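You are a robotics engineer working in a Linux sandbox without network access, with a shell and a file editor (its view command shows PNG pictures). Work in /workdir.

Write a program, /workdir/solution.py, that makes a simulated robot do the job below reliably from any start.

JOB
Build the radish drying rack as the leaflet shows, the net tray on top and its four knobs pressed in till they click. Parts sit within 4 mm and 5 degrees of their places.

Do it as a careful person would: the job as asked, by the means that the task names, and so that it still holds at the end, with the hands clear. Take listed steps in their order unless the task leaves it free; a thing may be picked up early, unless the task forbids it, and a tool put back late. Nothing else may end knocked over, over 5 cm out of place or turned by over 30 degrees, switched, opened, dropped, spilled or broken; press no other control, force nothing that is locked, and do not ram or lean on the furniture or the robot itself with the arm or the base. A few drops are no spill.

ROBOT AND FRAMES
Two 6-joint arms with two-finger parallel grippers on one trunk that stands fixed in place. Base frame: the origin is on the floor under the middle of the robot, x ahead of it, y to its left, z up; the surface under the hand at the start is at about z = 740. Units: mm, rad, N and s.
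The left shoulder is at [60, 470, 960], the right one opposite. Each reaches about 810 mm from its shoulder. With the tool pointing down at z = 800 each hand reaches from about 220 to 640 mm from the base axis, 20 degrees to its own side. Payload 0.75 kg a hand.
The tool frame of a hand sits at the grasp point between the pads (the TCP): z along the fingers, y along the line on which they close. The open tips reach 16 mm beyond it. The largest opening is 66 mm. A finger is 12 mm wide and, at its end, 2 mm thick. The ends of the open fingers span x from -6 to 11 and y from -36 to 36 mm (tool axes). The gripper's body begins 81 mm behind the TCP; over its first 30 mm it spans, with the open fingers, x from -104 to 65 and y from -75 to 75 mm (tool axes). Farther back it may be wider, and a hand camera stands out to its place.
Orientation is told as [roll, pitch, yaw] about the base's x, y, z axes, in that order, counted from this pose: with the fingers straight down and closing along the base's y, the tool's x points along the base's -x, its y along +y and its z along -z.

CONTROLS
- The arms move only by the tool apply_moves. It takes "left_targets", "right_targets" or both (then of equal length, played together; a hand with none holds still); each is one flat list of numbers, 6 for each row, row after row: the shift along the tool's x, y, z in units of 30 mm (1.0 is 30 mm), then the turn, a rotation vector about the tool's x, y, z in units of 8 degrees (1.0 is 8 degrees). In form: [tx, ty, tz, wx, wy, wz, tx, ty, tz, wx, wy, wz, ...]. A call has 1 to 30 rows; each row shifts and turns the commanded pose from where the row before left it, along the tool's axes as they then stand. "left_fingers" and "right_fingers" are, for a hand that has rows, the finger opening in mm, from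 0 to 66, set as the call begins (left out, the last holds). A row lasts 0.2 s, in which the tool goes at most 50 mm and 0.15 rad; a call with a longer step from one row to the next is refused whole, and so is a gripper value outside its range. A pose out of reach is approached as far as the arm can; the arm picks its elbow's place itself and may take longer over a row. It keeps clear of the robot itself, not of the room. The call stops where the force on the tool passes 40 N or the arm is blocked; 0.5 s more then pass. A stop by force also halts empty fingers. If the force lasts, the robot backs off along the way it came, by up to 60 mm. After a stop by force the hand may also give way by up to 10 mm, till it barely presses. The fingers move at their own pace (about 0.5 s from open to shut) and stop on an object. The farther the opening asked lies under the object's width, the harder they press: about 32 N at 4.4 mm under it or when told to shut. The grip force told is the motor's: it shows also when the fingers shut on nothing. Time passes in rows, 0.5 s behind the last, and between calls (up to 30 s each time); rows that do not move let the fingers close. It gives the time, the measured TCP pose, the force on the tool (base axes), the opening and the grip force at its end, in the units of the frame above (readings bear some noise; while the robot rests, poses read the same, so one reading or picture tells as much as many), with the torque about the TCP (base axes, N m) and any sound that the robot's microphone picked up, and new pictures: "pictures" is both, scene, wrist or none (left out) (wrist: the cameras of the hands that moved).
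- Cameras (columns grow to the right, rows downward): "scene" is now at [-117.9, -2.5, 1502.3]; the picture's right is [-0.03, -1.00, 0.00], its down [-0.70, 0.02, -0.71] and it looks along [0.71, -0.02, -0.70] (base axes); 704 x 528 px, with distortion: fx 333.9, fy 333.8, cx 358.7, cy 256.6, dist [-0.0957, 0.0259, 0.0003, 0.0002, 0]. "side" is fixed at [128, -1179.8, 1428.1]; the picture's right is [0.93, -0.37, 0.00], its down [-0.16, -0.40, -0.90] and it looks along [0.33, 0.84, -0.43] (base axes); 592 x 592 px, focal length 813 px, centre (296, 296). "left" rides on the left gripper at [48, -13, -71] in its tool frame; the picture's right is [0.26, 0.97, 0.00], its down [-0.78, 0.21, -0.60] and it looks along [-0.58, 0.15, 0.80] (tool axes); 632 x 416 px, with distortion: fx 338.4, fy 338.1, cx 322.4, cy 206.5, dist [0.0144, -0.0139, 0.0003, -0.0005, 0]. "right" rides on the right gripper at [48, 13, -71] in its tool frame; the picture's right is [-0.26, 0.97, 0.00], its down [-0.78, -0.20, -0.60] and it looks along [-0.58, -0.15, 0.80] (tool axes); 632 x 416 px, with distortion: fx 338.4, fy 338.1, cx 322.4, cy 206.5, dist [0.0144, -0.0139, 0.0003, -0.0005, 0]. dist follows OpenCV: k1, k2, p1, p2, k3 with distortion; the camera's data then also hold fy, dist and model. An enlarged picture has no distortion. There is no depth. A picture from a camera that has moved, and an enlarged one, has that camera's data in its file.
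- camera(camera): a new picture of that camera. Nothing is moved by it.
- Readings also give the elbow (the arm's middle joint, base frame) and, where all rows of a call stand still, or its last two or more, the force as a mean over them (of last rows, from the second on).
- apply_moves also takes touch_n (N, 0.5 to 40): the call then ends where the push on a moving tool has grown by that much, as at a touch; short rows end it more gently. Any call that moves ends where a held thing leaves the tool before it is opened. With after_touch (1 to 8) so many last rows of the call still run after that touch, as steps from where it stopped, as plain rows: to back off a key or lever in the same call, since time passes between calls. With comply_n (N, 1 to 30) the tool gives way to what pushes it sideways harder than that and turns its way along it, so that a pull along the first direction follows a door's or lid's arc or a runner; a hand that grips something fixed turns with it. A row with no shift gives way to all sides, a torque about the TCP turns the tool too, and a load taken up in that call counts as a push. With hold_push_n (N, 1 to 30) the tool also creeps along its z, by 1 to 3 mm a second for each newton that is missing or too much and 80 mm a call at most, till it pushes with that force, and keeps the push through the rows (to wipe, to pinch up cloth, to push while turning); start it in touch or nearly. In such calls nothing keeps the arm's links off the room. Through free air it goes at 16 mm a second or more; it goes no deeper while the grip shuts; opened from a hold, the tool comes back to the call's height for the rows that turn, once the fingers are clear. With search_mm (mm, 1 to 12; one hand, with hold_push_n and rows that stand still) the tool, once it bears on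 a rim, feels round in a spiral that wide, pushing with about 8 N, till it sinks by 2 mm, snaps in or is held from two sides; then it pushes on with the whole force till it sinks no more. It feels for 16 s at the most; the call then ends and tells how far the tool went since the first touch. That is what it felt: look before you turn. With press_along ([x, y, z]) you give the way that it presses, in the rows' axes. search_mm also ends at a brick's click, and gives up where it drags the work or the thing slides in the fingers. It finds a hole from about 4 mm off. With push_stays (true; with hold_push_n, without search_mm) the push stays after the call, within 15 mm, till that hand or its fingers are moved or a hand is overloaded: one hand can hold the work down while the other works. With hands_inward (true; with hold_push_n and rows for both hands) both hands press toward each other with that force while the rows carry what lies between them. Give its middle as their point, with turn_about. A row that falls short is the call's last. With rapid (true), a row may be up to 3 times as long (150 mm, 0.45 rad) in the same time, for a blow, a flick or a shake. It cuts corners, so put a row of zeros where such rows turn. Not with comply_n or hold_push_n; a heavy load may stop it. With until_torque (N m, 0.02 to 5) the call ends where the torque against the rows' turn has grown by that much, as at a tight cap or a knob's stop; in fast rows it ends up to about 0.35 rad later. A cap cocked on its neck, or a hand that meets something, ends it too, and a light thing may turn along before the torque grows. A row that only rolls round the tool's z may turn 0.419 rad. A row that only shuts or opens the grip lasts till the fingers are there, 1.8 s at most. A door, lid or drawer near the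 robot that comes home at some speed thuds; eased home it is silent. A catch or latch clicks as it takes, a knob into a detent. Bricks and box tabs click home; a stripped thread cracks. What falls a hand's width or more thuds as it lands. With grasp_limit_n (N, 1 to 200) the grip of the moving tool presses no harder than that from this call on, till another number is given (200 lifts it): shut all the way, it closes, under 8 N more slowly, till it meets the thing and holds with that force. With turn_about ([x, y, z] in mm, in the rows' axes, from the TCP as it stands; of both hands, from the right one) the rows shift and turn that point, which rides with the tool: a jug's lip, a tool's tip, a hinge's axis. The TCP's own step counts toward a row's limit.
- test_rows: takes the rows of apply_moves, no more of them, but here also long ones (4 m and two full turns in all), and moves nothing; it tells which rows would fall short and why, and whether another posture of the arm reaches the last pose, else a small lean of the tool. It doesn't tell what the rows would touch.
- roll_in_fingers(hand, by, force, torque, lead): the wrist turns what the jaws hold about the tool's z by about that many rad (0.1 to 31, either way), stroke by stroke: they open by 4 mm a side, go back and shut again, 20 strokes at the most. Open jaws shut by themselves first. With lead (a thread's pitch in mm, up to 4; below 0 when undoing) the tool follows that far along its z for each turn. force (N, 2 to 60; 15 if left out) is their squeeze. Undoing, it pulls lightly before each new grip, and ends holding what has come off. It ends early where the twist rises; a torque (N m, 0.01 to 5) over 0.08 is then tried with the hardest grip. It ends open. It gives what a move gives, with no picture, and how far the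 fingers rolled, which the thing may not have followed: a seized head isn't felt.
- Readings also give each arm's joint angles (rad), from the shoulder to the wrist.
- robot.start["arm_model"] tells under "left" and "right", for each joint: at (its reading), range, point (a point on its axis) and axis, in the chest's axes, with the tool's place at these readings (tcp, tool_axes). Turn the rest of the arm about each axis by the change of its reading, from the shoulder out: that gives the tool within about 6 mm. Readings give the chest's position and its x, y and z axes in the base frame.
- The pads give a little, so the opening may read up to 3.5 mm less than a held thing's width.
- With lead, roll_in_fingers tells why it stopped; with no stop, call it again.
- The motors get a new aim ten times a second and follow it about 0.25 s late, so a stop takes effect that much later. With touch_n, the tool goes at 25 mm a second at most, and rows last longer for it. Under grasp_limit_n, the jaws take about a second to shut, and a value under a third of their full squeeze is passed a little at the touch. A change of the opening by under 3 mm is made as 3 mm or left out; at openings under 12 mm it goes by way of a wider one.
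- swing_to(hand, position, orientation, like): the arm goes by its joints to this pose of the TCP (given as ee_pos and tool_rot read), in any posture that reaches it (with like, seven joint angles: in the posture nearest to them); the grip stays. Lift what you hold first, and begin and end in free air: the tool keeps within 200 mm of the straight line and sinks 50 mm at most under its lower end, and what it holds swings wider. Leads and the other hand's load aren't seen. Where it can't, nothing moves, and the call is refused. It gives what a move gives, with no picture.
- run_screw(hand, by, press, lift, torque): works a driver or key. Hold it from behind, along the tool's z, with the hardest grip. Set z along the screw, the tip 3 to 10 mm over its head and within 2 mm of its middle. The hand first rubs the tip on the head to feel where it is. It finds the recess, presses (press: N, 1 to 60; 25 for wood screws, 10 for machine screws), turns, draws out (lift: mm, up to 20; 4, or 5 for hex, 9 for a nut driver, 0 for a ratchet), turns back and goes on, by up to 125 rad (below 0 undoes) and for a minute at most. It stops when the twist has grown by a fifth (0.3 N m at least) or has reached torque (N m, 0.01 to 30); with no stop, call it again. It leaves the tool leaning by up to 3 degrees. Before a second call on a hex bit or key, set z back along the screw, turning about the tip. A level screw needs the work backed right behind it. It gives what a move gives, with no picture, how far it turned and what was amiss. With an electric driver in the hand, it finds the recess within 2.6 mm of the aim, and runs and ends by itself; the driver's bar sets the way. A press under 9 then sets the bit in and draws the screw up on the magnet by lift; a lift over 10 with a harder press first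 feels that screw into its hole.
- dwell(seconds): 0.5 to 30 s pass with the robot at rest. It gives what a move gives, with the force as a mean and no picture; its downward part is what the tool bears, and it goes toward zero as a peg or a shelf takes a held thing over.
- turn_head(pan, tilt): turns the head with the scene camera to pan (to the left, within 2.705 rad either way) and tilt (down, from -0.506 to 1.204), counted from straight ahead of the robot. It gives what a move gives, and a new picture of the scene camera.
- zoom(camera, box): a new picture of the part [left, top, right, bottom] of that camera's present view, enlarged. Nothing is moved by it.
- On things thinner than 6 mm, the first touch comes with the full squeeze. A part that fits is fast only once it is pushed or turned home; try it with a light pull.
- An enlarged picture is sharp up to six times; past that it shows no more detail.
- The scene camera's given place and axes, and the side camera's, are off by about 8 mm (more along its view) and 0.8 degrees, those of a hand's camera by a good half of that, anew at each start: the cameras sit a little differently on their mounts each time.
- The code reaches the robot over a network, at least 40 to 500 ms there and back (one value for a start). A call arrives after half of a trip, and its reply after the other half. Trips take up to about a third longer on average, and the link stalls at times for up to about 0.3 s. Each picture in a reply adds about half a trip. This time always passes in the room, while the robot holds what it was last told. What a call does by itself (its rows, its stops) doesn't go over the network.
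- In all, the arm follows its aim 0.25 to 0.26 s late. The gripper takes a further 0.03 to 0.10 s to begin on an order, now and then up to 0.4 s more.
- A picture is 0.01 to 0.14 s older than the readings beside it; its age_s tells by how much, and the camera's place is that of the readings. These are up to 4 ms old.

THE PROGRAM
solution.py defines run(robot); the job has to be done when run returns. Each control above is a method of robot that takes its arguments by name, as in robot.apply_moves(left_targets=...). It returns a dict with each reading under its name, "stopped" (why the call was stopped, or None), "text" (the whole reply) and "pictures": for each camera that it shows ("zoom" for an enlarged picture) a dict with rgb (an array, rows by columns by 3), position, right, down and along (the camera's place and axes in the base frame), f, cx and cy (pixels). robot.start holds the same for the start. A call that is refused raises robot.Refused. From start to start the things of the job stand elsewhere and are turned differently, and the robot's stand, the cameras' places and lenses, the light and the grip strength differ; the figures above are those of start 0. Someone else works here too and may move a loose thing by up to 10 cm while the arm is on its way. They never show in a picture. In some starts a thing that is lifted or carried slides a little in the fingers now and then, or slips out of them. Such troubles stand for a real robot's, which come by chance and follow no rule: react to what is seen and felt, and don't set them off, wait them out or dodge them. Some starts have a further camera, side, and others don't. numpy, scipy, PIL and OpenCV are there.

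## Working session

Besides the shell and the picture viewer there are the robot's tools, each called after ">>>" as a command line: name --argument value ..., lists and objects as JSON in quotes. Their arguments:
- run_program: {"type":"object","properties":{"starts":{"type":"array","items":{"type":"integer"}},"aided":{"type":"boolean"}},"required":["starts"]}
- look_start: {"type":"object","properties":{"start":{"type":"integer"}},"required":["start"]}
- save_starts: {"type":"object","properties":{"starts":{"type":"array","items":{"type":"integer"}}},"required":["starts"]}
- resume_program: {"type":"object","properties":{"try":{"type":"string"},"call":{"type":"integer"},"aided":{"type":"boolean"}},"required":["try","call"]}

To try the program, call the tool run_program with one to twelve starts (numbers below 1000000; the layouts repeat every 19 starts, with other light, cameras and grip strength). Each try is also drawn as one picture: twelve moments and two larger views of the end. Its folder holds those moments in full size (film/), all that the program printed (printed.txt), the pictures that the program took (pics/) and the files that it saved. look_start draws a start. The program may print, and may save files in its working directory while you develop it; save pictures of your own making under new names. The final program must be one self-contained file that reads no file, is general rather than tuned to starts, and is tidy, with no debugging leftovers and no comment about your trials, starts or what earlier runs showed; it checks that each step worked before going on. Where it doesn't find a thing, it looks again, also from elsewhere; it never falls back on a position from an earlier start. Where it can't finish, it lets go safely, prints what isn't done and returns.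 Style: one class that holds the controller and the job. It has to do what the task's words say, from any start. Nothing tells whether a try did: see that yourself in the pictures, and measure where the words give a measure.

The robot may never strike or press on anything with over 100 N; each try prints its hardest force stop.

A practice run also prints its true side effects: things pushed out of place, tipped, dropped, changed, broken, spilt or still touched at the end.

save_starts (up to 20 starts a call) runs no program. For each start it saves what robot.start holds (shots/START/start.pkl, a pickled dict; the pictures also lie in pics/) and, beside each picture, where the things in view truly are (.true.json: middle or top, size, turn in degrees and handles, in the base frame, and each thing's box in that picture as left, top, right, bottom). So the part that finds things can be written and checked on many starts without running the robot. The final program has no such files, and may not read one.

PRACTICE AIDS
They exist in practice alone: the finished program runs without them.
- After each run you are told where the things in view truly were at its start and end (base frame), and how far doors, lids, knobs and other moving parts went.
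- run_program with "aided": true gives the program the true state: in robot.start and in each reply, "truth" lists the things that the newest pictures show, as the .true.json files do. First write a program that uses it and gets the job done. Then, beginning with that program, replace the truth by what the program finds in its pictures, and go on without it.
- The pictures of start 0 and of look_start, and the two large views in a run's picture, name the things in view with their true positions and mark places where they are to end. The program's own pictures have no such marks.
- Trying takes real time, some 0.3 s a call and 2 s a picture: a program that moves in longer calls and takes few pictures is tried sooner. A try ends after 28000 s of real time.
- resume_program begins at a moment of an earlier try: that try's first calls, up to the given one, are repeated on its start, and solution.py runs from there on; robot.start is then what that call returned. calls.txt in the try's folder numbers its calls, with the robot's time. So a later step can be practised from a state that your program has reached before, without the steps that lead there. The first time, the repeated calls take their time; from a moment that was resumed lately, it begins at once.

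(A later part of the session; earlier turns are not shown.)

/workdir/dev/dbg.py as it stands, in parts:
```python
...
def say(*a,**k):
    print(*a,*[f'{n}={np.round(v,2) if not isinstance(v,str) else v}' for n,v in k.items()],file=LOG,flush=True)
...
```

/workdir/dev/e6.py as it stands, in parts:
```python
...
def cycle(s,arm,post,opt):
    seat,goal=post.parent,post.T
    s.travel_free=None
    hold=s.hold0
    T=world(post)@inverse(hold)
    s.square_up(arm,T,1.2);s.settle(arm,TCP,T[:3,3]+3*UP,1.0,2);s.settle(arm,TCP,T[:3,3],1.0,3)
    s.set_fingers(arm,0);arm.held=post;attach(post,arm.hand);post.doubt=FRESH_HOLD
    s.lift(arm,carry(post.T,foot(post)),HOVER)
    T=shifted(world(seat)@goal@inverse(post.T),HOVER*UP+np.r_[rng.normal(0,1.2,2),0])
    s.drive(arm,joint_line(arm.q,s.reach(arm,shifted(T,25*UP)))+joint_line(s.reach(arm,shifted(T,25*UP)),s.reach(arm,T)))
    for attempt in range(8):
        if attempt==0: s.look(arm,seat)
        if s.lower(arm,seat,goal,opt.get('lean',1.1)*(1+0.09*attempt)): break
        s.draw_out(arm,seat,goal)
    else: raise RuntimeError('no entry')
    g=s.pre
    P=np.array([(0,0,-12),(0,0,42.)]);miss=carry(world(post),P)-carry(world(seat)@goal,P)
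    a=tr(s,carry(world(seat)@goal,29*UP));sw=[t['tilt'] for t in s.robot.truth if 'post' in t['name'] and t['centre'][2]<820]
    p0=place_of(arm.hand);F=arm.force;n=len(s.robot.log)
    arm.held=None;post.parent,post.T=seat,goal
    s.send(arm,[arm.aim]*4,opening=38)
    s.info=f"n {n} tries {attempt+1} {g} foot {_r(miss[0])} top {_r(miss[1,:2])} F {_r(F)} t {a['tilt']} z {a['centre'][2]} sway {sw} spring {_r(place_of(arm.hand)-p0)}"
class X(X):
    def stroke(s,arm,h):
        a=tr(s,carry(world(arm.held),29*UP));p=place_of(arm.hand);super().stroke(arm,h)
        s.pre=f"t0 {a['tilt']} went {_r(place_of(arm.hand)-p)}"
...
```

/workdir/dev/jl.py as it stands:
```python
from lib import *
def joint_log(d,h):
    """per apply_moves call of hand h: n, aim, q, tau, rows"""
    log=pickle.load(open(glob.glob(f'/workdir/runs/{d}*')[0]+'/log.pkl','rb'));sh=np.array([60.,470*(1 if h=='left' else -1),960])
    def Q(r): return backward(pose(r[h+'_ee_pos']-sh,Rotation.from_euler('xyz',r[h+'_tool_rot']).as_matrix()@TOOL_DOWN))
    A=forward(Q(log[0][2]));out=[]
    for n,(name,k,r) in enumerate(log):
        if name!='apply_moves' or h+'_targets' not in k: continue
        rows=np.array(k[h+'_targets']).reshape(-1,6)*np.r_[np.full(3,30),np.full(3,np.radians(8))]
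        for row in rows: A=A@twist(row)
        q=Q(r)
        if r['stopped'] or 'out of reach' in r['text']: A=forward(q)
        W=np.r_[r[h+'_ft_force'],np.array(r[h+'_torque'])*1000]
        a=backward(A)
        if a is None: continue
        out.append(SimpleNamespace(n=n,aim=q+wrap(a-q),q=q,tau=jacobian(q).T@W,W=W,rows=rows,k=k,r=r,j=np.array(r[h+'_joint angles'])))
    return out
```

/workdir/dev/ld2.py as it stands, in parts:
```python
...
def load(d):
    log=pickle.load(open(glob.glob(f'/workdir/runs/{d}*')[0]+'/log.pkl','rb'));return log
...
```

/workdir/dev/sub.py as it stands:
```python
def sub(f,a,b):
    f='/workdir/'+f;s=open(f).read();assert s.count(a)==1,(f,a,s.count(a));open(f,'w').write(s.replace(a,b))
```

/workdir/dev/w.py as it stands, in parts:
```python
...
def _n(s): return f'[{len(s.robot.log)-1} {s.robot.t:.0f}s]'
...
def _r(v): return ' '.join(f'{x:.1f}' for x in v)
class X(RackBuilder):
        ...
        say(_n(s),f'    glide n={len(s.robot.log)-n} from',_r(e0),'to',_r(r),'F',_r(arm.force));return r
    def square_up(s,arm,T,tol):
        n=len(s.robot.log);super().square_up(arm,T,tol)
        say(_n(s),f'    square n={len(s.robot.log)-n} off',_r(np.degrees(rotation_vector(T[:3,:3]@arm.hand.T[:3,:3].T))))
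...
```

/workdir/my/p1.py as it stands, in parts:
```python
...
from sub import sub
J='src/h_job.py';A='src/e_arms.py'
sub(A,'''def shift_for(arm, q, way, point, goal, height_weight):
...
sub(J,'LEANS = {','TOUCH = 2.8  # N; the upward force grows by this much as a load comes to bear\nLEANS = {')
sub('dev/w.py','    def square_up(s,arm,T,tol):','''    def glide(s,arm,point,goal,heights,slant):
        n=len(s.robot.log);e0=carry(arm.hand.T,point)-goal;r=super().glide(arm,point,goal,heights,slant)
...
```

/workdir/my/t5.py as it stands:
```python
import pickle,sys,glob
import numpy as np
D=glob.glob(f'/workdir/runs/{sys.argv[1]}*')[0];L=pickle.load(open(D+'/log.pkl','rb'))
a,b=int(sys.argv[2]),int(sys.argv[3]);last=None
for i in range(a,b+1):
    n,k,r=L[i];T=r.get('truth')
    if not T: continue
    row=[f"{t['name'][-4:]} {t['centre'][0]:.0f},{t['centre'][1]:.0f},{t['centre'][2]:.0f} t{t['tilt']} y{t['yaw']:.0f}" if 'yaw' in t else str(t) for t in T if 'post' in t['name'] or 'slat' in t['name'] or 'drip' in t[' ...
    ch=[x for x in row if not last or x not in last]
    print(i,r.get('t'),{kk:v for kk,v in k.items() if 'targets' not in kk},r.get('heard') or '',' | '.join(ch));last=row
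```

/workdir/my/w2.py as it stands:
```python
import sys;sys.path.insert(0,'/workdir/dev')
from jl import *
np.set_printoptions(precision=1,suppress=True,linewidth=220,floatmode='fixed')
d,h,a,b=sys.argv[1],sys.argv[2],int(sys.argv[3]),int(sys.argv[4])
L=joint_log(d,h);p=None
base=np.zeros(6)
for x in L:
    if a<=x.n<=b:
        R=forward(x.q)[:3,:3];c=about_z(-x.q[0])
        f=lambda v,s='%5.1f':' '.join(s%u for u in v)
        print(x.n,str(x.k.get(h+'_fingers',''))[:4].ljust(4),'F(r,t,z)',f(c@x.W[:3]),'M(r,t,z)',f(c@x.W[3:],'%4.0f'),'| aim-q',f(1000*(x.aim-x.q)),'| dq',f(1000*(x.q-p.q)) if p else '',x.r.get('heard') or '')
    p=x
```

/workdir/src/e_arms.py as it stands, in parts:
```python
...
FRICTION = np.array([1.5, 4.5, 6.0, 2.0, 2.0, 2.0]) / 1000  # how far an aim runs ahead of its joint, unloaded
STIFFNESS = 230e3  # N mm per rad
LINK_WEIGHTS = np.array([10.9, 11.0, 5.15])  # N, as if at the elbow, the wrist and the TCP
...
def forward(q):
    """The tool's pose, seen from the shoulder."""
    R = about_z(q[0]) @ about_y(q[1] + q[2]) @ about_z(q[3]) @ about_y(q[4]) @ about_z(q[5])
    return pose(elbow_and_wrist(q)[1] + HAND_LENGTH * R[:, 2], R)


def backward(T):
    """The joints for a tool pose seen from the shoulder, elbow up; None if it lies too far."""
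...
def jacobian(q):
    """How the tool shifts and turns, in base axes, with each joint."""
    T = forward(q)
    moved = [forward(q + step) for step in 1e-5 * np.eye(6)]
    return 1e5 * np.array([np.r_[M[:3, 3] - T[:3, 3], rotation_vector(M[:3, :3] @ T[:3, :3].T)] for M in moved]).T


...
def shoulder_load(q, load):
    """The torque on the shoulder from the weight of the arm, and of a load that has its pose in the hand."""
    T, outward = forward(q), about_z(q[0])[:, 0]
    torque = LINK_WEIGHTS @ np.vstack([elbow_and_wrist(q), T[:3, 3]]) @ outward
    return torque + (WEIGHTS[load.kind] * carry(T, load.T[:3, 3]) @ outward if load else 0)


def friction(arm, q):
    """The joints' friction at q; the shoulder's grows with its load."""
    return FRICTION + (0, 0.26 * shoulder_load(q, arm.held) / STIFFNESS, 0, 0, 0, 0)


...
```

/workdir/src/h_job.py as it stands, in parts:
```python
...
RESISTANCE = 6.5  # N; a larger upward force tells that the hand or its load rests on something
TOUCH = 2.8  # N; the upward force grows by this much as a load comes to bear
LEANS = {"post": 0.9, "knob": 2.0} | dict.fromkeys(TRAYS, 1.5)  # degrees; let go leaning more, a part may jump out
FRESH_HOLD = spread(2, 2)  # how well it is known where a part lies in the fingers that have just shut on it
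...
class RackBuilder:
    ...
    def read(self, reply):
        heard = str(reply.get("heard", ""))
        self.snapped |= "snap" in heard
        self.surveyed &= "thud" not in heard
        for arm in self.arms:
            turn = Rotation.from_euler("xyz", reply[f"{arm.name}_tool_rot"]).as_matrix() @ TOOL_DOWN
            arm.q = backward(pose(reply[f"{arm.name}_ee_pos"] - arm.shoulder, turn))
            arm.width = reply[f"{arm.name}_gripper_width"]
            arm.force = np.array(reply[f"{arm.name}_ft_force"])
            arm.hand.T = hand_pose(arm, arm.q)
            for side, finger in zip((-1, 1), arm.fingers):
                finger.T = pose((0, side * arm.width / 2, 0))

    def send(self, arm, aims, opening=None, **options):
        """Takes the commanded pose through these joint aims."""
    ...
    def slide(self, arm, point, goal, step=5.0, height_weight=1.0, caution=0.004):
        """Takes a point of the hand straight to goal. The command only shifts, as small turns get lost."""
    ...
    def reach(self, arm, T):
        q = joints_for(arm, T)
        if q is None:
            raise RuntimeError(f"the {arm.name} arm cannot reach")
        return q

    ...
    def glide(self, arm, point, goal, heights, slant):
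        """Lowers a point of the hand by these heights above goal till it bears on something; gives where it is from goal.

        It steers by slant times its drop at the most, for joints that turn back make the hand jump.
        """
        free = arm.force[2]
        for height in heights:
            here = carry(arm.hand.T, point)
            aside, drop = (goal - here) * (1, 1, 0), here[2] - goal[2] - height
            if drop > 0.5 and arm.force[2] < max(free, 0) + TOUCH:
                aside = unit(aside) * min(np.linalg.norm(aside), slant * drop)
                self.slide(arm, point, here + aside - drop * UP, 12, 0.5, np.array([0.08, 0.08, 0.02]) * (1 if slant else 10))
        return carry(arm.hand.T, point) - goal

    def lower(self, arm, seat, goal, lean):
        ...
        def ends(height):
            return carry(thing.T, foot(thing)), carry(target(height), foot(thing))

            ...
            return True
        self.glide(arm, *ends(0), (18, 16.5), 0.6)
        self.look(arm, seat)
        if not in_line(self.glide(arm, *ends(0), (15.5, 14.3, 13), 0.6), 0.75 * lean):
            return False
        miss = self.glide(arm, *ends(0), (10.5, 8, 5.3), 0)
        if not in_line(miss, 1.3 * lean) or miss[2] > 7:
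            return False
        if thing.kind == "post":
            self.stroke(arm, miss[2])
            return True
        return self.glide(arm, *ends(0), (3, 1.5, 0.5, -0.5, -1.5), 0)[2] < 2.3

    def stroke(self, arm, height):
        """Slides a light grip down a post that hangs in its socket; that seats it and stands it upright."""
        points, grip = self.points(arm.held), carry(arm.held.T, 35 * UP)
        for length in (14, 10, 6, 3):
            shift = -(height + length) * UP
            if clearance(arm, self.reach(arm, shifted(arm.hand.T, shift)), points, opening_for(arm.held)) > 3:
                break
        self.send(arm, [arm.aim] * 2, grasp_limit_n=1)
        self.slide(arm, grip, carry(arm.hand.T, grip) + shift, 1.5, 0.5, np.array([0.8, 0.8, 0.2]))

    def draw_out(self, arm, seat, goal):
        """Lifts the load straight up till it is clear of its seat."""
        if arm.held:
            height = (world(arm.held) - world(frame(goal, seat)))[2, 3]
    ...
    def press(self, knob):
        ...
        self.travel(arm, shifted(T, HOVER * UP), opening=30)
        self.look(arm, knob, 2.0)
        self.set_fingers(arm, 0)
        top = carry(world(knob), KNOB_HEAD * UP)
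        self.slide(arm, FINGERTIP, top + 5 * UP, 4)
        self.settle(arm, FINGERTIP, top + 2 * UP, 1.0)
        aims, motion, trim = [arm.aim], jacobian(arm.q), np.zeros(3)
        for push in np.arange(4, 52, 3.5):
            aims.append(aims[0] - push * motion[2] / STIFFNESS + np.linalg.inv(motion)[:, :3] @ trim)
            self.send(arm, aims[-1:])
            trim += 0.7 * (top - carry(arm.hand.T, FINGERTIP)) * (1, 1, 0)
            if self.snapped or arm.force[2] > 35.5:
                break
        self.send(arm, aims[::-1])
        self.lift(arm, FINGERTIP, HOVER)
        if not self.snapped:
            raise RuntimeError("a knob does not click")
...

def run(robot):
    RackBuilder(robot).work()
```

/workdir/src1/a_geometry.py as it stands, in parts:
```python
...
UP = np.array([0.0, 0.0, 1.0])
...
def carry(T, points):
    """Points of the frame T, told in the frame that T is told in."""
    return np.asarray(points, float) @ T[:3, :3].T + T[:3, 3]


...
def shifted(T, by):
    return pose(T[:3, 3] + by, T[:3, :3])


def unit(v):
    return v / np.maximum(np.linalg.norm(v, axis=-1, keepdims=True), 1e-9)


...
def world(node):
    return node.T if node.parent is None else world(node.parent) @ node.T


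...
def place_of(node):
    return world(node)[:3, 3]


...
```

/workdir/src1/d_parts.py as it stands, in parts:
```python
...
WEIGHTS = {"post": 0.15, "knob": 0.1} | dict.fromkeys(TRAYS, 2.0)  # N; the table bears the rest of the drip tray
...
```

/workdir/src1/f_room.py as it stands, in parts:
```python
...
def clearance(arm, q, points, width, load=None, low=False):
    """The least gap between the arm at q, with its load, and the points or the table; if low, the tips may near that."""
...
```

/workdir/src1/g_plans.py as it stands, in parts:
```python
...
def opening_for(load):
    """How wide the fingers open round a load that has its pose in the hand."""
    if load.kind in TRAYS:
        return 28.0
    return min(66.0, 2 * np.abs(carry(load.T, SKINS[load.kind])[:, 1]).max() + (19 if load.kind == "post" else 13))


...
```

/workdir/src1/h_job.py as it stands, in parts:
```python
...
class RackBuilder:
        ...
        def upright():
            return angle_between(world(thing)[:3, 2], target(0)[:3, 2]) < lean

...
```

```bash
cd /workdir && python - <<'E'
import sys;sys.path.insert(0,'dev')
from sub import sub
sub('src/e_arms.py','STIFFNESS = 230e3  # N mm per rad','STIFFNESS = np.array([230, 230, 230, 45, 45, 45]) * 1e3  # N mm per rad')
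sub('src/e_arms.py','0.26 * shoulder_load(q, arm.held) / STIFFNESS,','0.26 * shoulder_load(q, arm.held) / STIFFNESS[1],')
sub('src/h_job.py','push * motion[2] / STIFFNESS +','push * motion[2] / STIFFNESS[1] +')
sub('src/h_job.py','''            arm.force = np.array(reply[f"{arm.name}_ft_force"])
''','''            arm.force = np.array(reply.get(f"{arm.name}_mean force", reply[f"{arm.name}_ft_force"]))
''')
sub('src/h_job.py','''            if drop > 0.5 and arm.force[2] < max(free, 0) + TOUCH:
                aside = unit(aside) * min(np.linalg.norm(aside), slant * drop)
                self.slide(arm, point, here + aside - drop * UP, 12, 0.5, np.array([0.08, 0.08, 0.02]) * (1 if slant else 10))
        return carry(arm.hand.T, point) - goal
''','''            if drop > 0.5:
                aside = unit(aside) * min(np.linalg.norm(aside), slant * drop)
                self.slide(arm, point, here + aside - drop * UP, 12, 0.5, CAUTION * (1 if slant else 10))
            if arm.force[2] > limit:
                self.send(arm, [arm.aim] * 4)
            if arm.force[2] > limit:
                break
        return carry(arm.hand.T, point) - goal

    def bear(self, arm, force):
        """Bears down on what the hand has met; the command shifts as the soft joints give, so the hand stays put."""
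        motion = jacobian(arm.q)[:3]
        shift = -force * motion @ (motion[2] / STIFFNESS)
        self.send(arm, [backward(shifted(forward(arm.aim), share * shift)) for share in (0.3, 0.65, 1)])
''')
sub('src/h_job.py','''        free = arm.force[2]
''','''        limit = TOUCH - WEIGHTS[arm.held.kind]
''')
sub('src/h_job.py','TOUCH = 2.8  # N; the upward force grows by this much as a load comes to bear\n','''TOUCH = 3.6  # N; on the way down, so much more than the load's weight tells that it has met something
SLIDING = 2.3  # N; the lightest grip slides along a post
CAUTION = np.array([0.08, 0.08, 0.02])
''')
sub('src/h_job.py','''        if thing.kind == "post":
            self.stroke(arm, miss[2])
            return True
        return self.glide(arm, *ends(0), (3, 1.5, 0.5, -0.5, -1.5), 0)[2] < 2.3

    def stroke(self, arm, height):
        """Slides a light grip down a post that hangs in its socket; that seats it and stands it upright."""
        points, grip = self.points(arm.held), carry(arm.held.T, 35 * UP)
        for length in (14, 10, 6, 3):
            shift = -(height + length) * UP
            if clearance(arm, self.reach(arm, shifted(arm.hand.T, shift)), points, opening_for(arm.held)) > 3:
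                break
        self.send(arm, [arm.aim] * 2, grasp_limit_n=1)
        self.slide(arm, grip, carry(arm.hand.T, grip) + shift, 1.5, 0.5, np.array([0.8, 0.8, 0.2]))
''','''        if thing.kind == "post":
            self.send(arm, [arm.aim] * 2, grasp_limit_n=1)
        if self.glide(arm, *ends(0), (2.6, 0.5), 0)[2] > 2.3 and thing.kind != "post":
            return False
        self.bear(arm, SLIDING if thing.kind == "post" else WEIGHTS[thing.kind] + 0.5)
        if thing.kind == "post":
            self.stroke(arm)
        return True

    def stroke(self, arm):
        """Slides a light grip down a post that stands in its socket, which seats it and sets it upright."""
        points, grip = self.points(arm.held), carry(arm.held.T, 35 * UP)
        for length in (13, 9, 6, 3):
            lowest = self.reach(arm, shifted(arm.hand.T, -(length + 3) * UP))
            if clearance(arm, lowest, points, opening_for(arm.held)) > 2:
                break
        self.slide(arm, grip, carry(arm.hand.T, grip) - length * UP, 1.5, 0.5, 10 * CAUTION)
''')
sub('dev/w.py','''    def square_up(s,arm,T,tol):''','''    def truly(s,thing):
        if not s.robot.truth: return ''
        p=carry(world(thing),(29 if thing.kind=='post' else 4 if thing.kind=='knob' else 16)*UP)
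        c=[t for t in s.robot.truth if thing.kind in t['name']]
        if not c: return ''
        t=min(c,key=lambda t:np.linalg.norm(t['centre']-p))
        return f"t{t['tilt']} z{t['centre'][2]:.0f} sway "+''.join(str(min(9,u['tilt'])) for u in s.robot.truth if 'post' in u['name'] and u is not t and np.linalg.norm(u['centre'][:2]-s.site[:2,3])<140 and u['centre'][2]>795)
    def bear(s,arm,f):
        p=place_of(arm.hand);a=s.truly(arm.held);super().bear(arm,f)
        say(_n(s),'    bear',arm.held.kind,'went',_r(place_of(arm.hand)-p),'F',_r(arm.force),a,'->',s.truly(arm.held))
    def stroke(s,arm):
        p=place_of(arm.hand);a=s.truly(arm.held);super().stroke(arm)
        s.pre=f"went {_r(place_of(arm.hand)-p)} F {_r(arm.force)} {a} -> {s.truly(arm.held)}"
        say(_n(s),'    STROKE',s.pre)
    def square_up(s,arm,T,tol):''')
s=open('dev/e6.py').read()
a=s.index("class X(X):");b=s.index("def run(robot):")
s=s[:a]+s[b:]
s=s.replace("{g} foot {_r(miss[0])} top {_r(miss[1,:2])} F {_r(F)} t {a['tilt']} z {a['centre'][2]} sway {sw} spring","{g} foot {_r(miss[0])} spring")
open('dev/e6.py','w').write(s)
E
cat > dev/cfg6.py <<'E'
SEED,RUN,CALL=3,'044_start83',471
BACK=np.array([-1.2,-1.2,0.9])
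CONDS=[('stroke',8,{})]
E
python build.py dbg w e6; python - <<'E'
import pickle
L=pickle.load(open('/workdir/runs/044_start81/log.pkl','rb'))
for i in range(326,358):
    r=L[i][2]
    if 'left_ft_force' in r: print(i,r['left_ee_pos'][2],r['left_ft_force'],r.get('left_mean force'),r['left_gripper_width'])
E
```

```text
2167 lines
326 770.2 [-2.9, 0.7, 7.6] [-1.13, 0.03, 6.95] 7.2
327 775.3 [-1.6, 0.7, -1.3] None 7.2
328 781.1 [-0.6, 0.1, -3.3] None 7.2
329 793.1 [0.8, 0.0, -3.6] None 7.2
330 793.5 [0.6, -0.2, -2.8] [1.04, 0.02, -3.85] 7.2
331 883.0 [0.2, -0.5, -0.3] None 7.2
332 882.4 [-0.1, -1.0, -0.3] [0.39, -0.29, -0.28] 7.2
334 881.9 [0.4, 0.0, -1.4] None 7.2
335 881.8 [-0.3, 1.6, -2.1] None 7.2
336 878.6 [1.1, -1.8, -0.9] None 7.2
337 881.5 [-2.3, 4.5, -1.7] None 7.2
338 873.5 [0.3, -2.1, -0.3] None 7.2
339 873.2 [0.2, -1.3, -0.1] [0.89, -1.03, -0.81] 7.2
341 872.5 [0.8, -1.5, -0.8] None 7.2
342 878.0 [-2.3, 3.9, -1.2] None 7.2
343 873.1 [1.2, -2.4, -1.3] None 7.2
344 879.9 [-0.9, 2.8, -2.2] None 7.2
345 873.6 [0.8, -3.1, -1.4] None 7.2
346 873.5 [-0.2, -0.5, -1.2] None 7.2
347 870.1 [-0.4, -0.4, -1.2] None 7.2
348 868.7 [0.7, -1.7, -1.4] None 7.2
349 865.2 [1.1, -0.2, -0.2] None 7.2
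350 863.3 [-0.2, -0.6, 0.0] None 7.2
351 862.0 [-0.1, -1.4, -0.5] None 7.2
352 859.5 [0.5, 0.0, 0.2] None 7.2
353 858.8 [-1.7, 2.3, 2.2] None 7.2
354 858.8 [-1.8, 2.3, 3.5] None 7.2
355 858.8 [-2.0, 2.7, 3.8] [-1.35, 2.74, 3.53] 7.2
357 858.2 [-0.3, 1.2, 0.3] [-0.9, 2.02, 0.98] 28.5
```

>>> resume_program --try "044_start83" --call 471 --aided true

```text
start 83: the program ran to its end; ended at 945 s after 198 calls; force stops 0; side effects: rack post6 on the floor; rack post5 is still touched; picture: runs/060_start83/film.png
truly, at the start (base frame, mm): drip tray middle [499.0, 20.0, 756.0], turned -73.0 degrees; slatted tray middle [492.0, 481.0, 756.0], turned -138.0 degrees; net tray middle [548.0, -322.0, 756.0], turned 175.0 degrees; bamboo post middle [428.0, 212.0, 785.0], turned -85.0 degrees; bamboo post middle [436.0, -167.0, 785.0], turned -90.0 degrees; bamboo post middle [476.0, 216.0, 785.0], turned -85.0 degrees; bamboo post middle [484.0, -167.0, 785.0], turned -90.0 degrees; bamboo post middle [523.0, 220.0, 785.0], turned -85.0 degrees; bamboo post middle [532.0, -167.0, 785.0], turned -90.0 degrees; bamboo post middle [571.0, 224.0, 785.0], turned -85.0 degrees; bamboo post middle [580.0, -167.0, 785.0], turned -90.0 degrees; corner knob middle [349.0, 36.0, 752.0], turned -54.0 degrees; corner knob middle [311.0, -253.0, 752.0], turned 125.0 degrees; corner knob middle [342.0, 265.0, 752.0], turned 12.0 degrees; corner knob middle [677.0, -108.0, 752.0], turned -157.0 degrees; peg board middle [460.0, -167.0, 748.0], turned -90.0 degrees
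truly, at the end (base frame, mm): drip tray middle [469.0, 26.0, 756.0], turned -88.0 degrees; slatted tray middle [468.0, 25.0, 846.0], turned 92.0 degrees; net tray middle [548.0, -322.0, 756.0], turned 175.0 degrees; bamboo post middle [533.0, 138.0, 801.0], turned -90.0 degrees; bamboo post middle [404.0, -86.0, 801.0], turned -24.0 degrees; bamboo post middle [397.0, 134.0, 801.0], turned -89.0 degrees; bamboo post middle [683.0, 192.0, 751.0], turned 4.0 degrees; bamboo post middle [490.0, 48.0, 848.0], turned 103.0 degrees; bamboo post middle [399.0, -80.0, 902.0], turned -79.0 degrees; bamboo post middle [217.0, -192.0, 699.0], turned -29.0 degrees; corner knob middle [452.0, -537.0, 752.0], turned 90.0 degrees; corner knob middle [311.0, -253.0, 752.0], turned 125.0 degrees; corner knob middle [342.0, 265.0, 752.0], turned 12.0 degrees; corner knob middle [677.0, -108.0, 752.0], turned -157.0 degrees; peg board middle [460.0, -168.0, 748.0], turned -90.0 degrees; peg board middle [452.0, 215.0, 748.0], turned -86.0 degrees
POP stroke 4 n 198 tries 3 went 1.3 0.6 -9.1 F 0.6 -1.0 4.2 t1 z891 sway 000 -> t2 z891 sway 000 foot 0.8 0.4 -12.5 spring -1.3 -0.1 -4.7 [(198, 'thud')] 4
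end gone
```

```bash
cd /workdir && grep -E "TRIAL|bear|lower|hold" runs/060_start83/dbg.txt | cut -c1-210; python my/t5.py 060 188 198; python my/w2.py 060_start83 right 186 198
```

```text
[17 758s]   look r slatted tray rel 0.2 0.5 0.9 moved -0.0 0.1 -0.0 a=0.86/246 all=0.87/430  hold 0.0 -0.0 -0.1 -0.4 -0.2 0.1 a=0.44/36
[22 762s]   look r slatted tray rel 0.3 0.2 0.2 moved 0.2 0.2 0.0 a=0.87/190 all=0.85/388  hold 0.0 -0.0 -0.1 -0.1 -0.0 0.1 a=0.34/38
[28 768s]   lower False 1.7 0.7 10.0 0.7 -0.1 0.4
[37 776s]   look r slatted tray rel 0.1 0.3 0.6 moved 0.1 0.1 0.1 a=0.83/192 all=0.88/381  hold 0.1 -0.0 -0.1 -0.0 0.0 0.0 a=0.34/38
[39 779s]   lower False -1.3 -0.1 12.2 -0.2 0.4 -0.2
[49 788s]   look r slatted tray rel 0.1 0.4 0.7 moved -0.2 0.1 0.0 a=0.85/192 all=0.86/386  hold -0.0 0.0 -0.0 -0.0 -0.0 0.0 a=0.33/40
[59 798s]     bear post went -0.4 -1.0 -4.8 F 0.7 0.1 2.5 t1 z891 sway 000 -> t1 z891 sway 000
[60 801s]   lower True -0.3 -0.5 -14.4 0.2 -0.4 -0.3
TRIAL stroke 0 n 61 tries 3 went -0.0 -0.2 -10.6 F 0.1 -0.1 2.9 t1 z891 sway 000 -> t1 z891 sway 000 foot -0.1 -0.5 -14.4 spring -1.0 -0.8 -3.0  
[71 812s]   look r slatted tray rel 0.1 0.2 1.9 moved -0.3 -0.3 -0.0 a=0.86/251 all=0.86/435  hold -0.0 -0.1 0.0 0.1 0.0 -0.0 a=0.18/33
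[77 818s]   look r slatted tray rel 0.9 0.4 1.1 moved 0.3 0.1 -0.0 a=0.87/190 all=0.86/390  hold 0.1 -0.1 -0.1 -0.0 -0.0 0.0 a=0.63/41
[86 827s]     bear post went -0.3 -0.7 -4.5 F 0.8 1.2 3.2 t1 z892 sway 000 -> t1 z891 sway 000
[87 830s]   lower True -0.4 0.3 -13.9 0.4 -0.8 0.3
TRIAL stroke 1 n 88 tries 1 went -0.2 0.4 -10.7 F 0.0 0.0 2.8 t1 z891 sway 000 -> t1 z891 sway 000 foot -0.3 0.3 -13.9 spring -0.9 -1.4 -4.0  
[99 842s]   look r slatted tray rel -0.3 -0.2 1.2 moved -0.1 0.1 0.0 a=0.90/230 all=0.89/412  hold 0.2 -0.4 -0.1 -0.6 -0.3 0.2 a=0.47/38
[107 850s]   look r slatted tray rel 0.1 -0.0 0.5 moved -0.1 -0.2 0.0 a=0.85/191 all=0.87/378  hold 0.0 -0.0 -0.1 -0.0 -0.0 0.0 a=0.45/42
[117 860s]     bear post went -1.1 -1.4 -5.5 F 2.0 1.1 2.7 t1 z893 sway 000 -> t2 z891 sway 000
[118 862s]   lower True -0.6 0.4 -13.0 0.0 -0.1 0.6
TRIAL stroke 2 n 119 tries 1 went 0.2 0.6 -9.4 F 1.5 0.7 2.3 t2 z891 sway 000 -> t1 z891 sway 000 foot -0.7 0.2 -13.0 spring -1.3 -0.3 -2.9  
[128 873s]   look r slatted tray rel 0.1 0.5 1.2 moved -0.2 0.4 -0.0 a=0.87/242 all=0.87/426  hold 0.1 -0.2 -0.1 -0.7 -0.5 0.2 a=0.42/40
[135 880s]   look r slatted tray rel -0.0 0.2 0.1 moved 0.0 0.1 -0.0 a=0.86/186 all=0.88/376  hold 0.1 -0.0 0.0 -0.0 -0.1 0.0 a=0.39/44
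[145 889s]     bear post went -0.1 -0.4 -3.7 F 2.0 0.0 3.1 t1 z891 sway 000 -> t1 z891 sway 000
[146 892s]   lower True 0.7 0.2 -14.2 0.9 -1.0 0.2
TRIAL stroke 3 n 147 tries 1 went 0.5 0.5 -11.1 F 1.4 -0.2 3.9 t1 z891 sway 000 -> t1 z891 sway 000 foot 0.8 0.6 -14.2 spring -0.7 -0.5 -3.8  
[155 902s]   look r slatted tray rel 0.0 -0.4 0.6 moved -0.1 -0.5 -0.0 a=0.88/237 all=0.87/414  hold -0.2 0.0 0.0 -0.0 -0.1 0.0 a=0.25/44
[161 907s]   look r slatted tray rel 0.2 0.8 1.2 moved -0.1 0.1 -0.0 a=0.85/192 all=0.87/384  hold -0.0 -0.0 -0.0 0.0 -0.0 0.0 a=0.27/44
[163 909s]   lower False -0.7 -0.9 13.2 -0.1 -0.3 -0.0
[173 918s]   look r slatted tray rel 0.3 0.3 0.7 moved -0.1 -0.0 -0.0 a=0.84/198 all=0.86/386  hold 0.3 -0.5 -0.1 -0.4 -0.3 0.1 a=0.50/44
[178 924s]   lower False 1.1 0.5 9.3 0.7 -0.3 -0.1
[187 932s]   look r slatted tray rel 0.1 0.0 0.9 moved 0.4 -0.0 0.0 a=0.83/191 all=0.86/380  hold 0.1 -0.1 -0.1 -0.0 -0.1 0.0 a=0.53/43
[196 941s]     bear post went -0.7 -0.5 -4.0 F 2.2 1.7 3.4 t1 z892 sway 000 -> t1 z891 sway 000
[197 943s]   lower True 0.8 0.1 -12.5 0.5 -0.5 0.2
TRIAL stroke 4 n 198 tries 3 went 1.3 0.6 -9.1 F 0.6 -1.0 4.2 t1 z891 sway 000 -> t2 z891 sway 000 foot 0.8 0.4 -12.5 spring -1.3 -0.1 -4.7 [(198, 'thud')] BIG
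188 933.2 {}  tray 470,25,756 t0 y-88 | tray 470,25,846 t0 y92 | post 535,137,801 t0 y-88 | post 405,-87,801 t0 y-74 | post 399,133,801 t0 y-104 | post 541,-83,891 t0 y-88 | post 535,137,891 t0 y-88 | post 405,-86,906 t1 y-88 | post 399,133,891 t0 y-74 | post 541,-83,801 t0 y-74
189 934.0 {}  post 405,-86,904 t1 y-88
190 934.9 {}  post 405,-86,902 t1 y-88
191 935.7 {}  post 405,-87,899 t1 y-88
192 936.5 {}  post 405,-86,896 t1 y-88
193 937.6 {'grasp_limit_n': 1}  
194 938.4 {}  post 405,-86,895 t1 y-88
195 939.2 {}  post 405,-87,892 t1 y-88
196 941.0 {}  post 404,-87,891 t1 y-88
197 943.4 {}  post 405,-86,891 t2 y-88
198 945.1 {'right_fingers': 38} thud tray 469,26,756 t0 y-88 | tray 470,27,846 t0 y92 | post 534,138,801 t1 y-86 | post 404,-86,801 t1 y-26 | post 398,134,801 t1 y-90 | post 681,191,752 t88 y6 | post 489,64,848 t90 y-77 | post 399,-78,904 t17 y-79 | post 246,-136,769 t152 y-27 | post 540,-82,801 t1 y-118
186      F(r,t,z)  -0.7   0.7   1.7 M(r,t,z)   54   89   30 | aim-q  -1.9 -11.4   4.9  -2.9  -0.4  -5.0 | dq   0.7   3.3  -2.4  -0.2  -1.9   0.8 
187      F(r,t,z)  -0.5   0.1   0.9 M(r,t,z)   -3   92    0 | aim-q  -1.2 -12.7   4.0  -3.1   1.9  -4.4 | dq  -0.6   1.3   0.9   0.2  -2.3  -0.7 
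188      F(r,t,z)   0.8  -0.2   1.8 M(r,t,z)   17   70    0 | aim-q  -2.0 -15.5   6.7  -2.9  -0.0  -5.2 | dq   0.2   0.7   2.4  -0.1  -1.1   0.2 
189      F(r,t,z)   1.2   0.5   0.1 M(r,t,z)  -11   57    0 | aim-q  -2.2 -12.9   4.0  -3.3   2.0  -3.2 | dq  -0.6  -1.2   7.8   0.6  -8.7  -2.8 
190      F(r,t,z)  -0.6  -0.0   0.2 M(r,t,z)    9   49  -10 | aim-q  -1.3 -11.0   4.1  -3.6   2.1  -2.1 | dq  -0.9   1.1   4.8   0.2  -7.9  -0.9 
191      F(r,t,z)   1.2   0.3   0.8 M(r,t,z)  -11   71    0 | aim-q  -1.3  -9.8   3.0  -3.6   1.9  -2.1 | dq   0.0   2.2   6.5  -0.1  -8.8   0.1 
192      F(r,t,z)  -0.4  -0.1   0.5 M(r,t,z)   -3   78  -20 | aim-q  -1.4 -10.9   4.8  -3.6   1.2  -2.2 | dq   0.1   4.5   3.2  -0.1  -7.7   0.2 
193      F(r,t,z)  -0.7   0.8   0.0 M(r,t,z)    1   14   20 | aim-q  -1.7 -12.3   4.3  -3.5   3.1  -2.5 | dq   0.3   1.4   0.5  -0.1  -1.9   0.3 
194      F(r,t,z)  -0.4   1.1   0.3 M(r,t,z)  -32   79   10 | aim-q  -1.5 -11.1   5.5  -3.6   2.8  -2.3 | dq  -0.2   1.0   1.9   0.0  -4.9  -0.2 
195      F(r,t,z)  -0.1   0.1   1.3 M(r,t,z)  -17   93   20 | aim-q  -1.4 -10.3   5.1  -3.7  -1.7  -2.1 | dq  -0.1   2.8   5.4  -0.0  -4.2  -0.0 
196      F(r,t,z)   2.7  -0.5   3.4 M(r,t,z)   20  126  -20 | aim-q  -1.8 -10.4   3.7  -3.6   4.8  -2.6 | dq   0.4  -0.8  16.3  -0.2 -20.6   0.7 
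197      F(r,t,z)  -0.3  -1.1   4.2 M(r,t,z)  -11   71  -20 | aim-q  -0.5  -6.0   9.2  -4.3   1.9   0.3 | dq  -1.5  11.9  14.1   0.5 -32.9  -2.5 
198 38   F(r,t,z)   0.2   0.3   1.5 M(r,t,z)   24   48   10 | aim-q  -2.3 -13.5   6.2  -4.1   4.4  -0.7 | dq   1.8   7.5   3.0  -0.3  -2.5   1.0 thud
```

```bash
cd /workdir && cat dev/relook.py dev/replay.py | head -80; sed -n 1,60p src/c_vision.py
```

```text
# runs the present look() on the recorded states of earlier tries
from ld2 import *
from replay import decode,collect
import contextlib
_fit=fit;LAST={}
def spy(views,things,free,wanted=None,search=True):
    g,l=_fit(views,things,free,wanted,search);LAST.update(views=views,groups=g,left=l);return g,l
import lib;lib.fit=spy
def builder(log,n,s):
    st,a=pickle.loads(s);b=RackBuilder.__new__(RackBuilder);b.__dict__.update(st)
    for t in b.things: t.shape=SHAPES[t.kind]
    for arm in b.arms:
        for x in arm.fingers+[arm.body]: x.shape.details=np.zeros((0,2,3))
    class Fake:
        k=n
        def __getattr__(s,name):
            def g(**k):
                Fake.k+=1;return decode(log[Fake.k][2])
            return g
    b.robot=Fake();b.head_picture=decode([l for l in log[:n] if l[0]=='turn_head'][-1][2])['pictures']['scene']
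    return b,a
def states(*runs):
    for d in runs:
        log=load(d)
        for n,s in collect(d): yield d,n,log,s
def r_(v): return ' '.join(f'{x:5.1f}' for x in v)
def deg(x): return np.r_[x[:3],np.degrees(x[3:])]
# replays a try offline up to a call, with the try's own code; gives the builder and the module's globals
import glob,pickle,os,sys,cv2,numpy as np,types,tempfile
class Stop(BaseException): pass
def decode(r):
    r=dict(r);r['pictures']={k:dict(p,rgb=cv2.imdecode(p['rgb'],1) if p['rgb'].ndim<3 else p['rgb']) for k,p in r.get('pictures',{}).items()};return r
def state(d,N):
    D=glob.glob(f'/workdir/runs/{d}*')[0];f=f'{D}/state_{N}.pkl'
    if os.path.exists(f): return pickle.load(open(f,'rb'))
    log=pickle.load(open(D+'/log.pkl','rb'));cwd=os.getcwd();os.chdir(tempfile.mkdtemp())
    G={'__name__':'x'};exec(open(D+'/solution.py').read(),G)
    class Fake:
        start=log[0][2];Refused=KeyError;n=0
        def __getattr__(s,name):
            def g(**k):
                Fake.n+=1
                if Fake.n>N: raise Stop
                assert log[Fake.n][0]==name,(Fake.n,name,log[Fake.n][0])
                return decode(log[Fake.n][2])
            return g
    b=G['RackBuilder'](Fake())
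    try: b.work()
    except Stop: pass
    os.chdir(cwd);st={k:v for k,v in b.__dict__.items() if k!='robot'};pickle.dump(st,open(f,'wb'));return st
def collect(d,method='look'):
    """States (and arguments) just before each call of a method, with the number of calls made by then."""
    D=glob.glob(f'/workdir/runs/{d}*')[0];f=f'{D}/states_{method}.pkl'
    if os.path.exists(f): return pickle.load(open(f,'rb'))
    log=pickle.load(open(D+'/log.pkl','rb'));cwd=os.getcwd();os.chdir(tempfile.mkdtemp())
    G={'__name__':'x'};exec(open(D+'/solution.py').read(),G);out=[]
    class Fake:
        start=log[0][2];Refused=KeyError;n=0
        def __getattr__(s,name):
            def g(**k):
                Fake.n+=1
                if Fake.n>=len(log) or log[Fake.n][0]!=name: raise Stop
                return decode(log[Fake.n][2])
            return g
    B=G['RackBuilder'];orig=getattr(B,method)
    def hook(s,*a,**k):
        out.append((Fake.n,pickle.dumps(({k:v for k,v in s.__dict__.items() if k not in('robot','head_picture')},a))));return orig(s,*a,**k)
    setattr(B,method,hook)
    try: B(Fake()).work()
    except Stop: pass
    os.chdir(cwd);pickle.dump(out,open(f,'wb'));return out
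if __name__=='__main__':
    for d in sys.argv[1:]: print(d,len(collect(d)))
# ---------------------------------------------------------------- pictures

TINT = np.array([[1 / 6, 1 / 6, 1 / 6], [1, -1, 0], [0, 1, -1]], np.float32)


def tint(rgb):
    """Log brightness and two log colour ratios: steps in these hardly depend on the light."""
    return np.log(np.asarray(rgb, np.float32) + 8) @ TINT.T


def make_view(picture, camera):
    """A picture without distortion, with its lens, taken from the node camera."""
    f, cx, cy = picture["f"], picture["cx"] - 0.5, picture["cy"] - 0.5
    rgb = np.ascontiguousarray(picture["rgb"])
    lens = np.array([[f, 0, cx], [0, f, cy], [0, 0, 1]])
    if picture.get("dist") is not None:
        raw = np.array([[f, 0, cx], [0, picture.get("fy", f), cy], [0, 0, 1]])
        rgb = cv2.undistort(rgb, raw, np.asarray(picture["dist"], float), None, lens)
    rgb = cv2.GaussianBlur(rgb.astype(np.float32), (0, 0), 0.6)
    return SimpleNamespace(rgb=rgb, f=f, centre=np.array([cx, cy]), camera=camera,
                           size=np.array(rgb.shape[1::-1]))


def stitch(tiles):
    """One picture from enlarged pictures of the same camera."""
    f = max(tile["f"] for tile in tiles)
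    spans = [(np.array([(0, 0), tile["rgb"].shape[1::-1]]) - (tile["cx"], tile["cy"])) * f / tile["f"] for tile in tiles]
    low, high = np.min(spans, (0, 1)), np.max(spans, (0, 1))
    size = (high - low).astype(int)
    rgb = np.zeros((size[1], size[0], 3), np.uint8)
    for tile, (corner, _) in zip(tiles, spans):
        scale = f / tile["f"]
        warp = np.c_[scale * np.eye(2), corner - low + (scale - 1) / 2]
        cv2.warpAffine(np.ascontiguousarray(tile["rgb"]), warp, tuple(size), rgb, borderMode=cv2.BORDER_TRANSPARENT)
    return {"rgb": rgb, "f": f, "cx": -low[0], "cy": -low[1]}


def camera_pose(picture):
    axes = np.column_stack([picture["right"], picture["down"], picture["along"]])
    return pose(picture["position"], Rotation.from_matrix(axes).as_matrix())


def project(view, points):
    """Pixels of points in the base frame; what lies behind the camera falls far outside."""
    local = carry(inverse(world(view.camera)), points)
    pixels = view.centre + view.f * local[..., :2] / np.maximum(local[..., 2:], 1e-3)
    return np.where(local[..., 2:] > 5, pixels, -1e4)


def sight_rays(view, pixels):
    local = np.c_[(pixels - view.centre) / view.f, np.ones(len(pixels))]
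    return unit(local @ world(view.camera)[:3, :3].T)


def inside(view, pixels, margin=3):
    return np.all((pixels > margin) & (pixels < view.size - 1 - margin), axis=-1)


def sample(image, pixels):
    """Values of an image at a two-dimensional array of pixels."""
```

```bash
cd /workdir && grep -E "MOVE post|hold " runs/044_start83/dbg.txt | sed -n '1,200p' | cut -c1-150 | awk '/MOVE/{print;next}{n=index($0,"hold");print $1,$4,substr($0,n)}' | tail -42; cat dev/ld2.py
```

```text
[171 l hold -0.1 0.0 0.1 -0.0 0.2 0.0 a=0.61/100
[178 l hold -0.1 -0.1 -0.1 -0.5 1.3 0.1 a=0.42/95
[181 365s] MOVE post 575.1 -183.4 756.0 -> 533.8 -96.7 772.0 right cost 1.3 tilt-in-hand 18
[194 r hold -0.6 -1.0 -0.8 -0.8 -0.8 0.2 a=0.81/78
[196 r hold -0.1 -0.1 -0.1 -0.1 0.0 0.0 a=0.80/74
[205 r hold 0.1 0.1 -0.1 0.1 0.1 -0.0 a=0.76/72
[216 r hold -0.1 0.1 -0.1 0.3 0.2 -0.1 a=0.45/71
[221 r hold -0.2 0.0 -0.1 0.2 -0.2 -0.1 a=0.78/73
[231 r hold 0.1 0.1 0.0 0.0 0.2 -0.0 a=0.79/72
[241 r hold -0.1 0.0 -0.0 0.0 0.0 -0.0 a=0.47/70
[246 r hold -0.3 -0.1 -0.1 0.0 -0.3 -0.0 a=0.82/74
[252 r hold 0.1 0.0 0.1 0.0 0.0 -0.0 a=0.79/73
[257 r hold -0.1 0.0 0.1 0.0 0.4 -0.0 a=0.60/55
[260 457s] MOVE post 431.3 -182.8 756.0 -> 399.3 -103.0 772.0 right cost 0.8 tilt-in-hand 18
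[270 r hold 0.2 -0.7 -0.4 -0.2 -0.1 0.1 a=0.87/67
[272 r hold -0.0 -0.0 0.1 0.1 0.1 -0.1 a=0.75/57
[277 r hold 0.1 -0.1 0.2 -0.2 -0.1 0.1 a=0.69/55
[291 r hold 0.1 -0.0 0.0 -0.1 -0.0 0.0 a=0.40/58
[311 l hold -0.3 -0.5 0.3 0.4 0.8 0.1 a=0.95/238
[315 l hold -0.1 -0.0 -0.0 0.2 -0.0 0.0 a=0.95/217
[323 l hold 0.0 -0.1 -0.1 0.2 0.1 0.1 a=0.94/197
[337 l hold -0.0 0.1 0.1 0.3 0.4 -0.2 a=0.93/205
[346 570s] MOVE post 521.4 205.6 756.0 -> 531.7 120.7 862.0 left cost 0.8 tilt-in-hand 18
[356 l hold -0.0 -0.2 -0.2 0.0 0.1 -0.0 a=0.88/111
[358 l hold -0.1 -0.0 0.1 0.0 -0.1 -0.0 a=0.76/123
[363 l hold 0.1 -0.0 0.0 0.0 0.2 -0.0 a=0.79/126
[373 l hold -0.0 0.0 -0.0 -0.0 -0.2 0.0 a=0.60/116
[376 614s] MOVE post 567.7 209.8 756.0 -> 392.8 118.3 861.7 left cost 0.9 tilt-in-hand 18
[387 l hold -0.7 -0.5 -0.3 0.2 -0.1 -0.1 a=0.90/121
[389 l hold -0.1 -0.0 -0.0 -0.0 -0.0 0.0 a=0.65/97
[395 l hold 0.1 -0.0 -0.1 0.1 0.1 -0.0 a=0.56/94
[405 l hold -0.2 0.0 0.1 -0.1 0.1 0.0 a=0.23/86
[413 663s] MOVE post 480.0 -183.2 756.0 -> 537.0 -99.4 862.0 right cost 1.1 tilt-in-hand 26
[425 r hold 0.1 -0.6 -0.4 -0.3 0.1 0.1 a=0.89/63
[427 r hold -0.2 0.1 0.3 0.2 0.0 -0.1 a=0.73/74
[433 r hold 0.1 -0.1 0.3 -0.2 0.1 0.1 a=0.72/71
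[441 r hold -0.1 -0.1 0.1 0.1 -0.0 -0.0 a=0.65/51
[444 710s] MOVE post 528.0 -183.6 756.0 -> 400.6 -103.3 861.9 right cost 0.8 tilt-in-hand 18
[455 r hold -0.4 0.5 -0.2 -0.2 -0.2 0.1 a=0.94/68
[457 r hold 0.1 -0.1 -0.1 -0.2 -0.1 0.1 a=0.42/36
[460 r hold 0.0 0.1 -0.1 0.1 0.0 -0.0 a=0.51/39
[471 r hold -0.0 -0.1 -0.0 -0.1 -0.1 0.0 a=0.24/49
from lib import *
def load(d):
    log=pickle.load(open(glob.glob(f'/workdir/runs/{d}*')[0]+'/log.pkl','rb'));return log
def pic(log,n,k=None):
    p=log[n][2]['pictures'];p=p[k] if k else list(p.values())[0]
    return cv2.imdecode(p['rgb'],1) if p['rgb'].ndim<3 else p['rgb']
def fits(d,ns,path='/workdir/my/a.png',n=3,scale=.55):
    D=glob.glob(f'/workdir/runs/{d}*')[0]
    mont([cv2.imread(f)[...,::-1] for k in ns for f in sorted(glob.glob(f'{D}/fit_{k:04d}*'))],n,path,scale)
```

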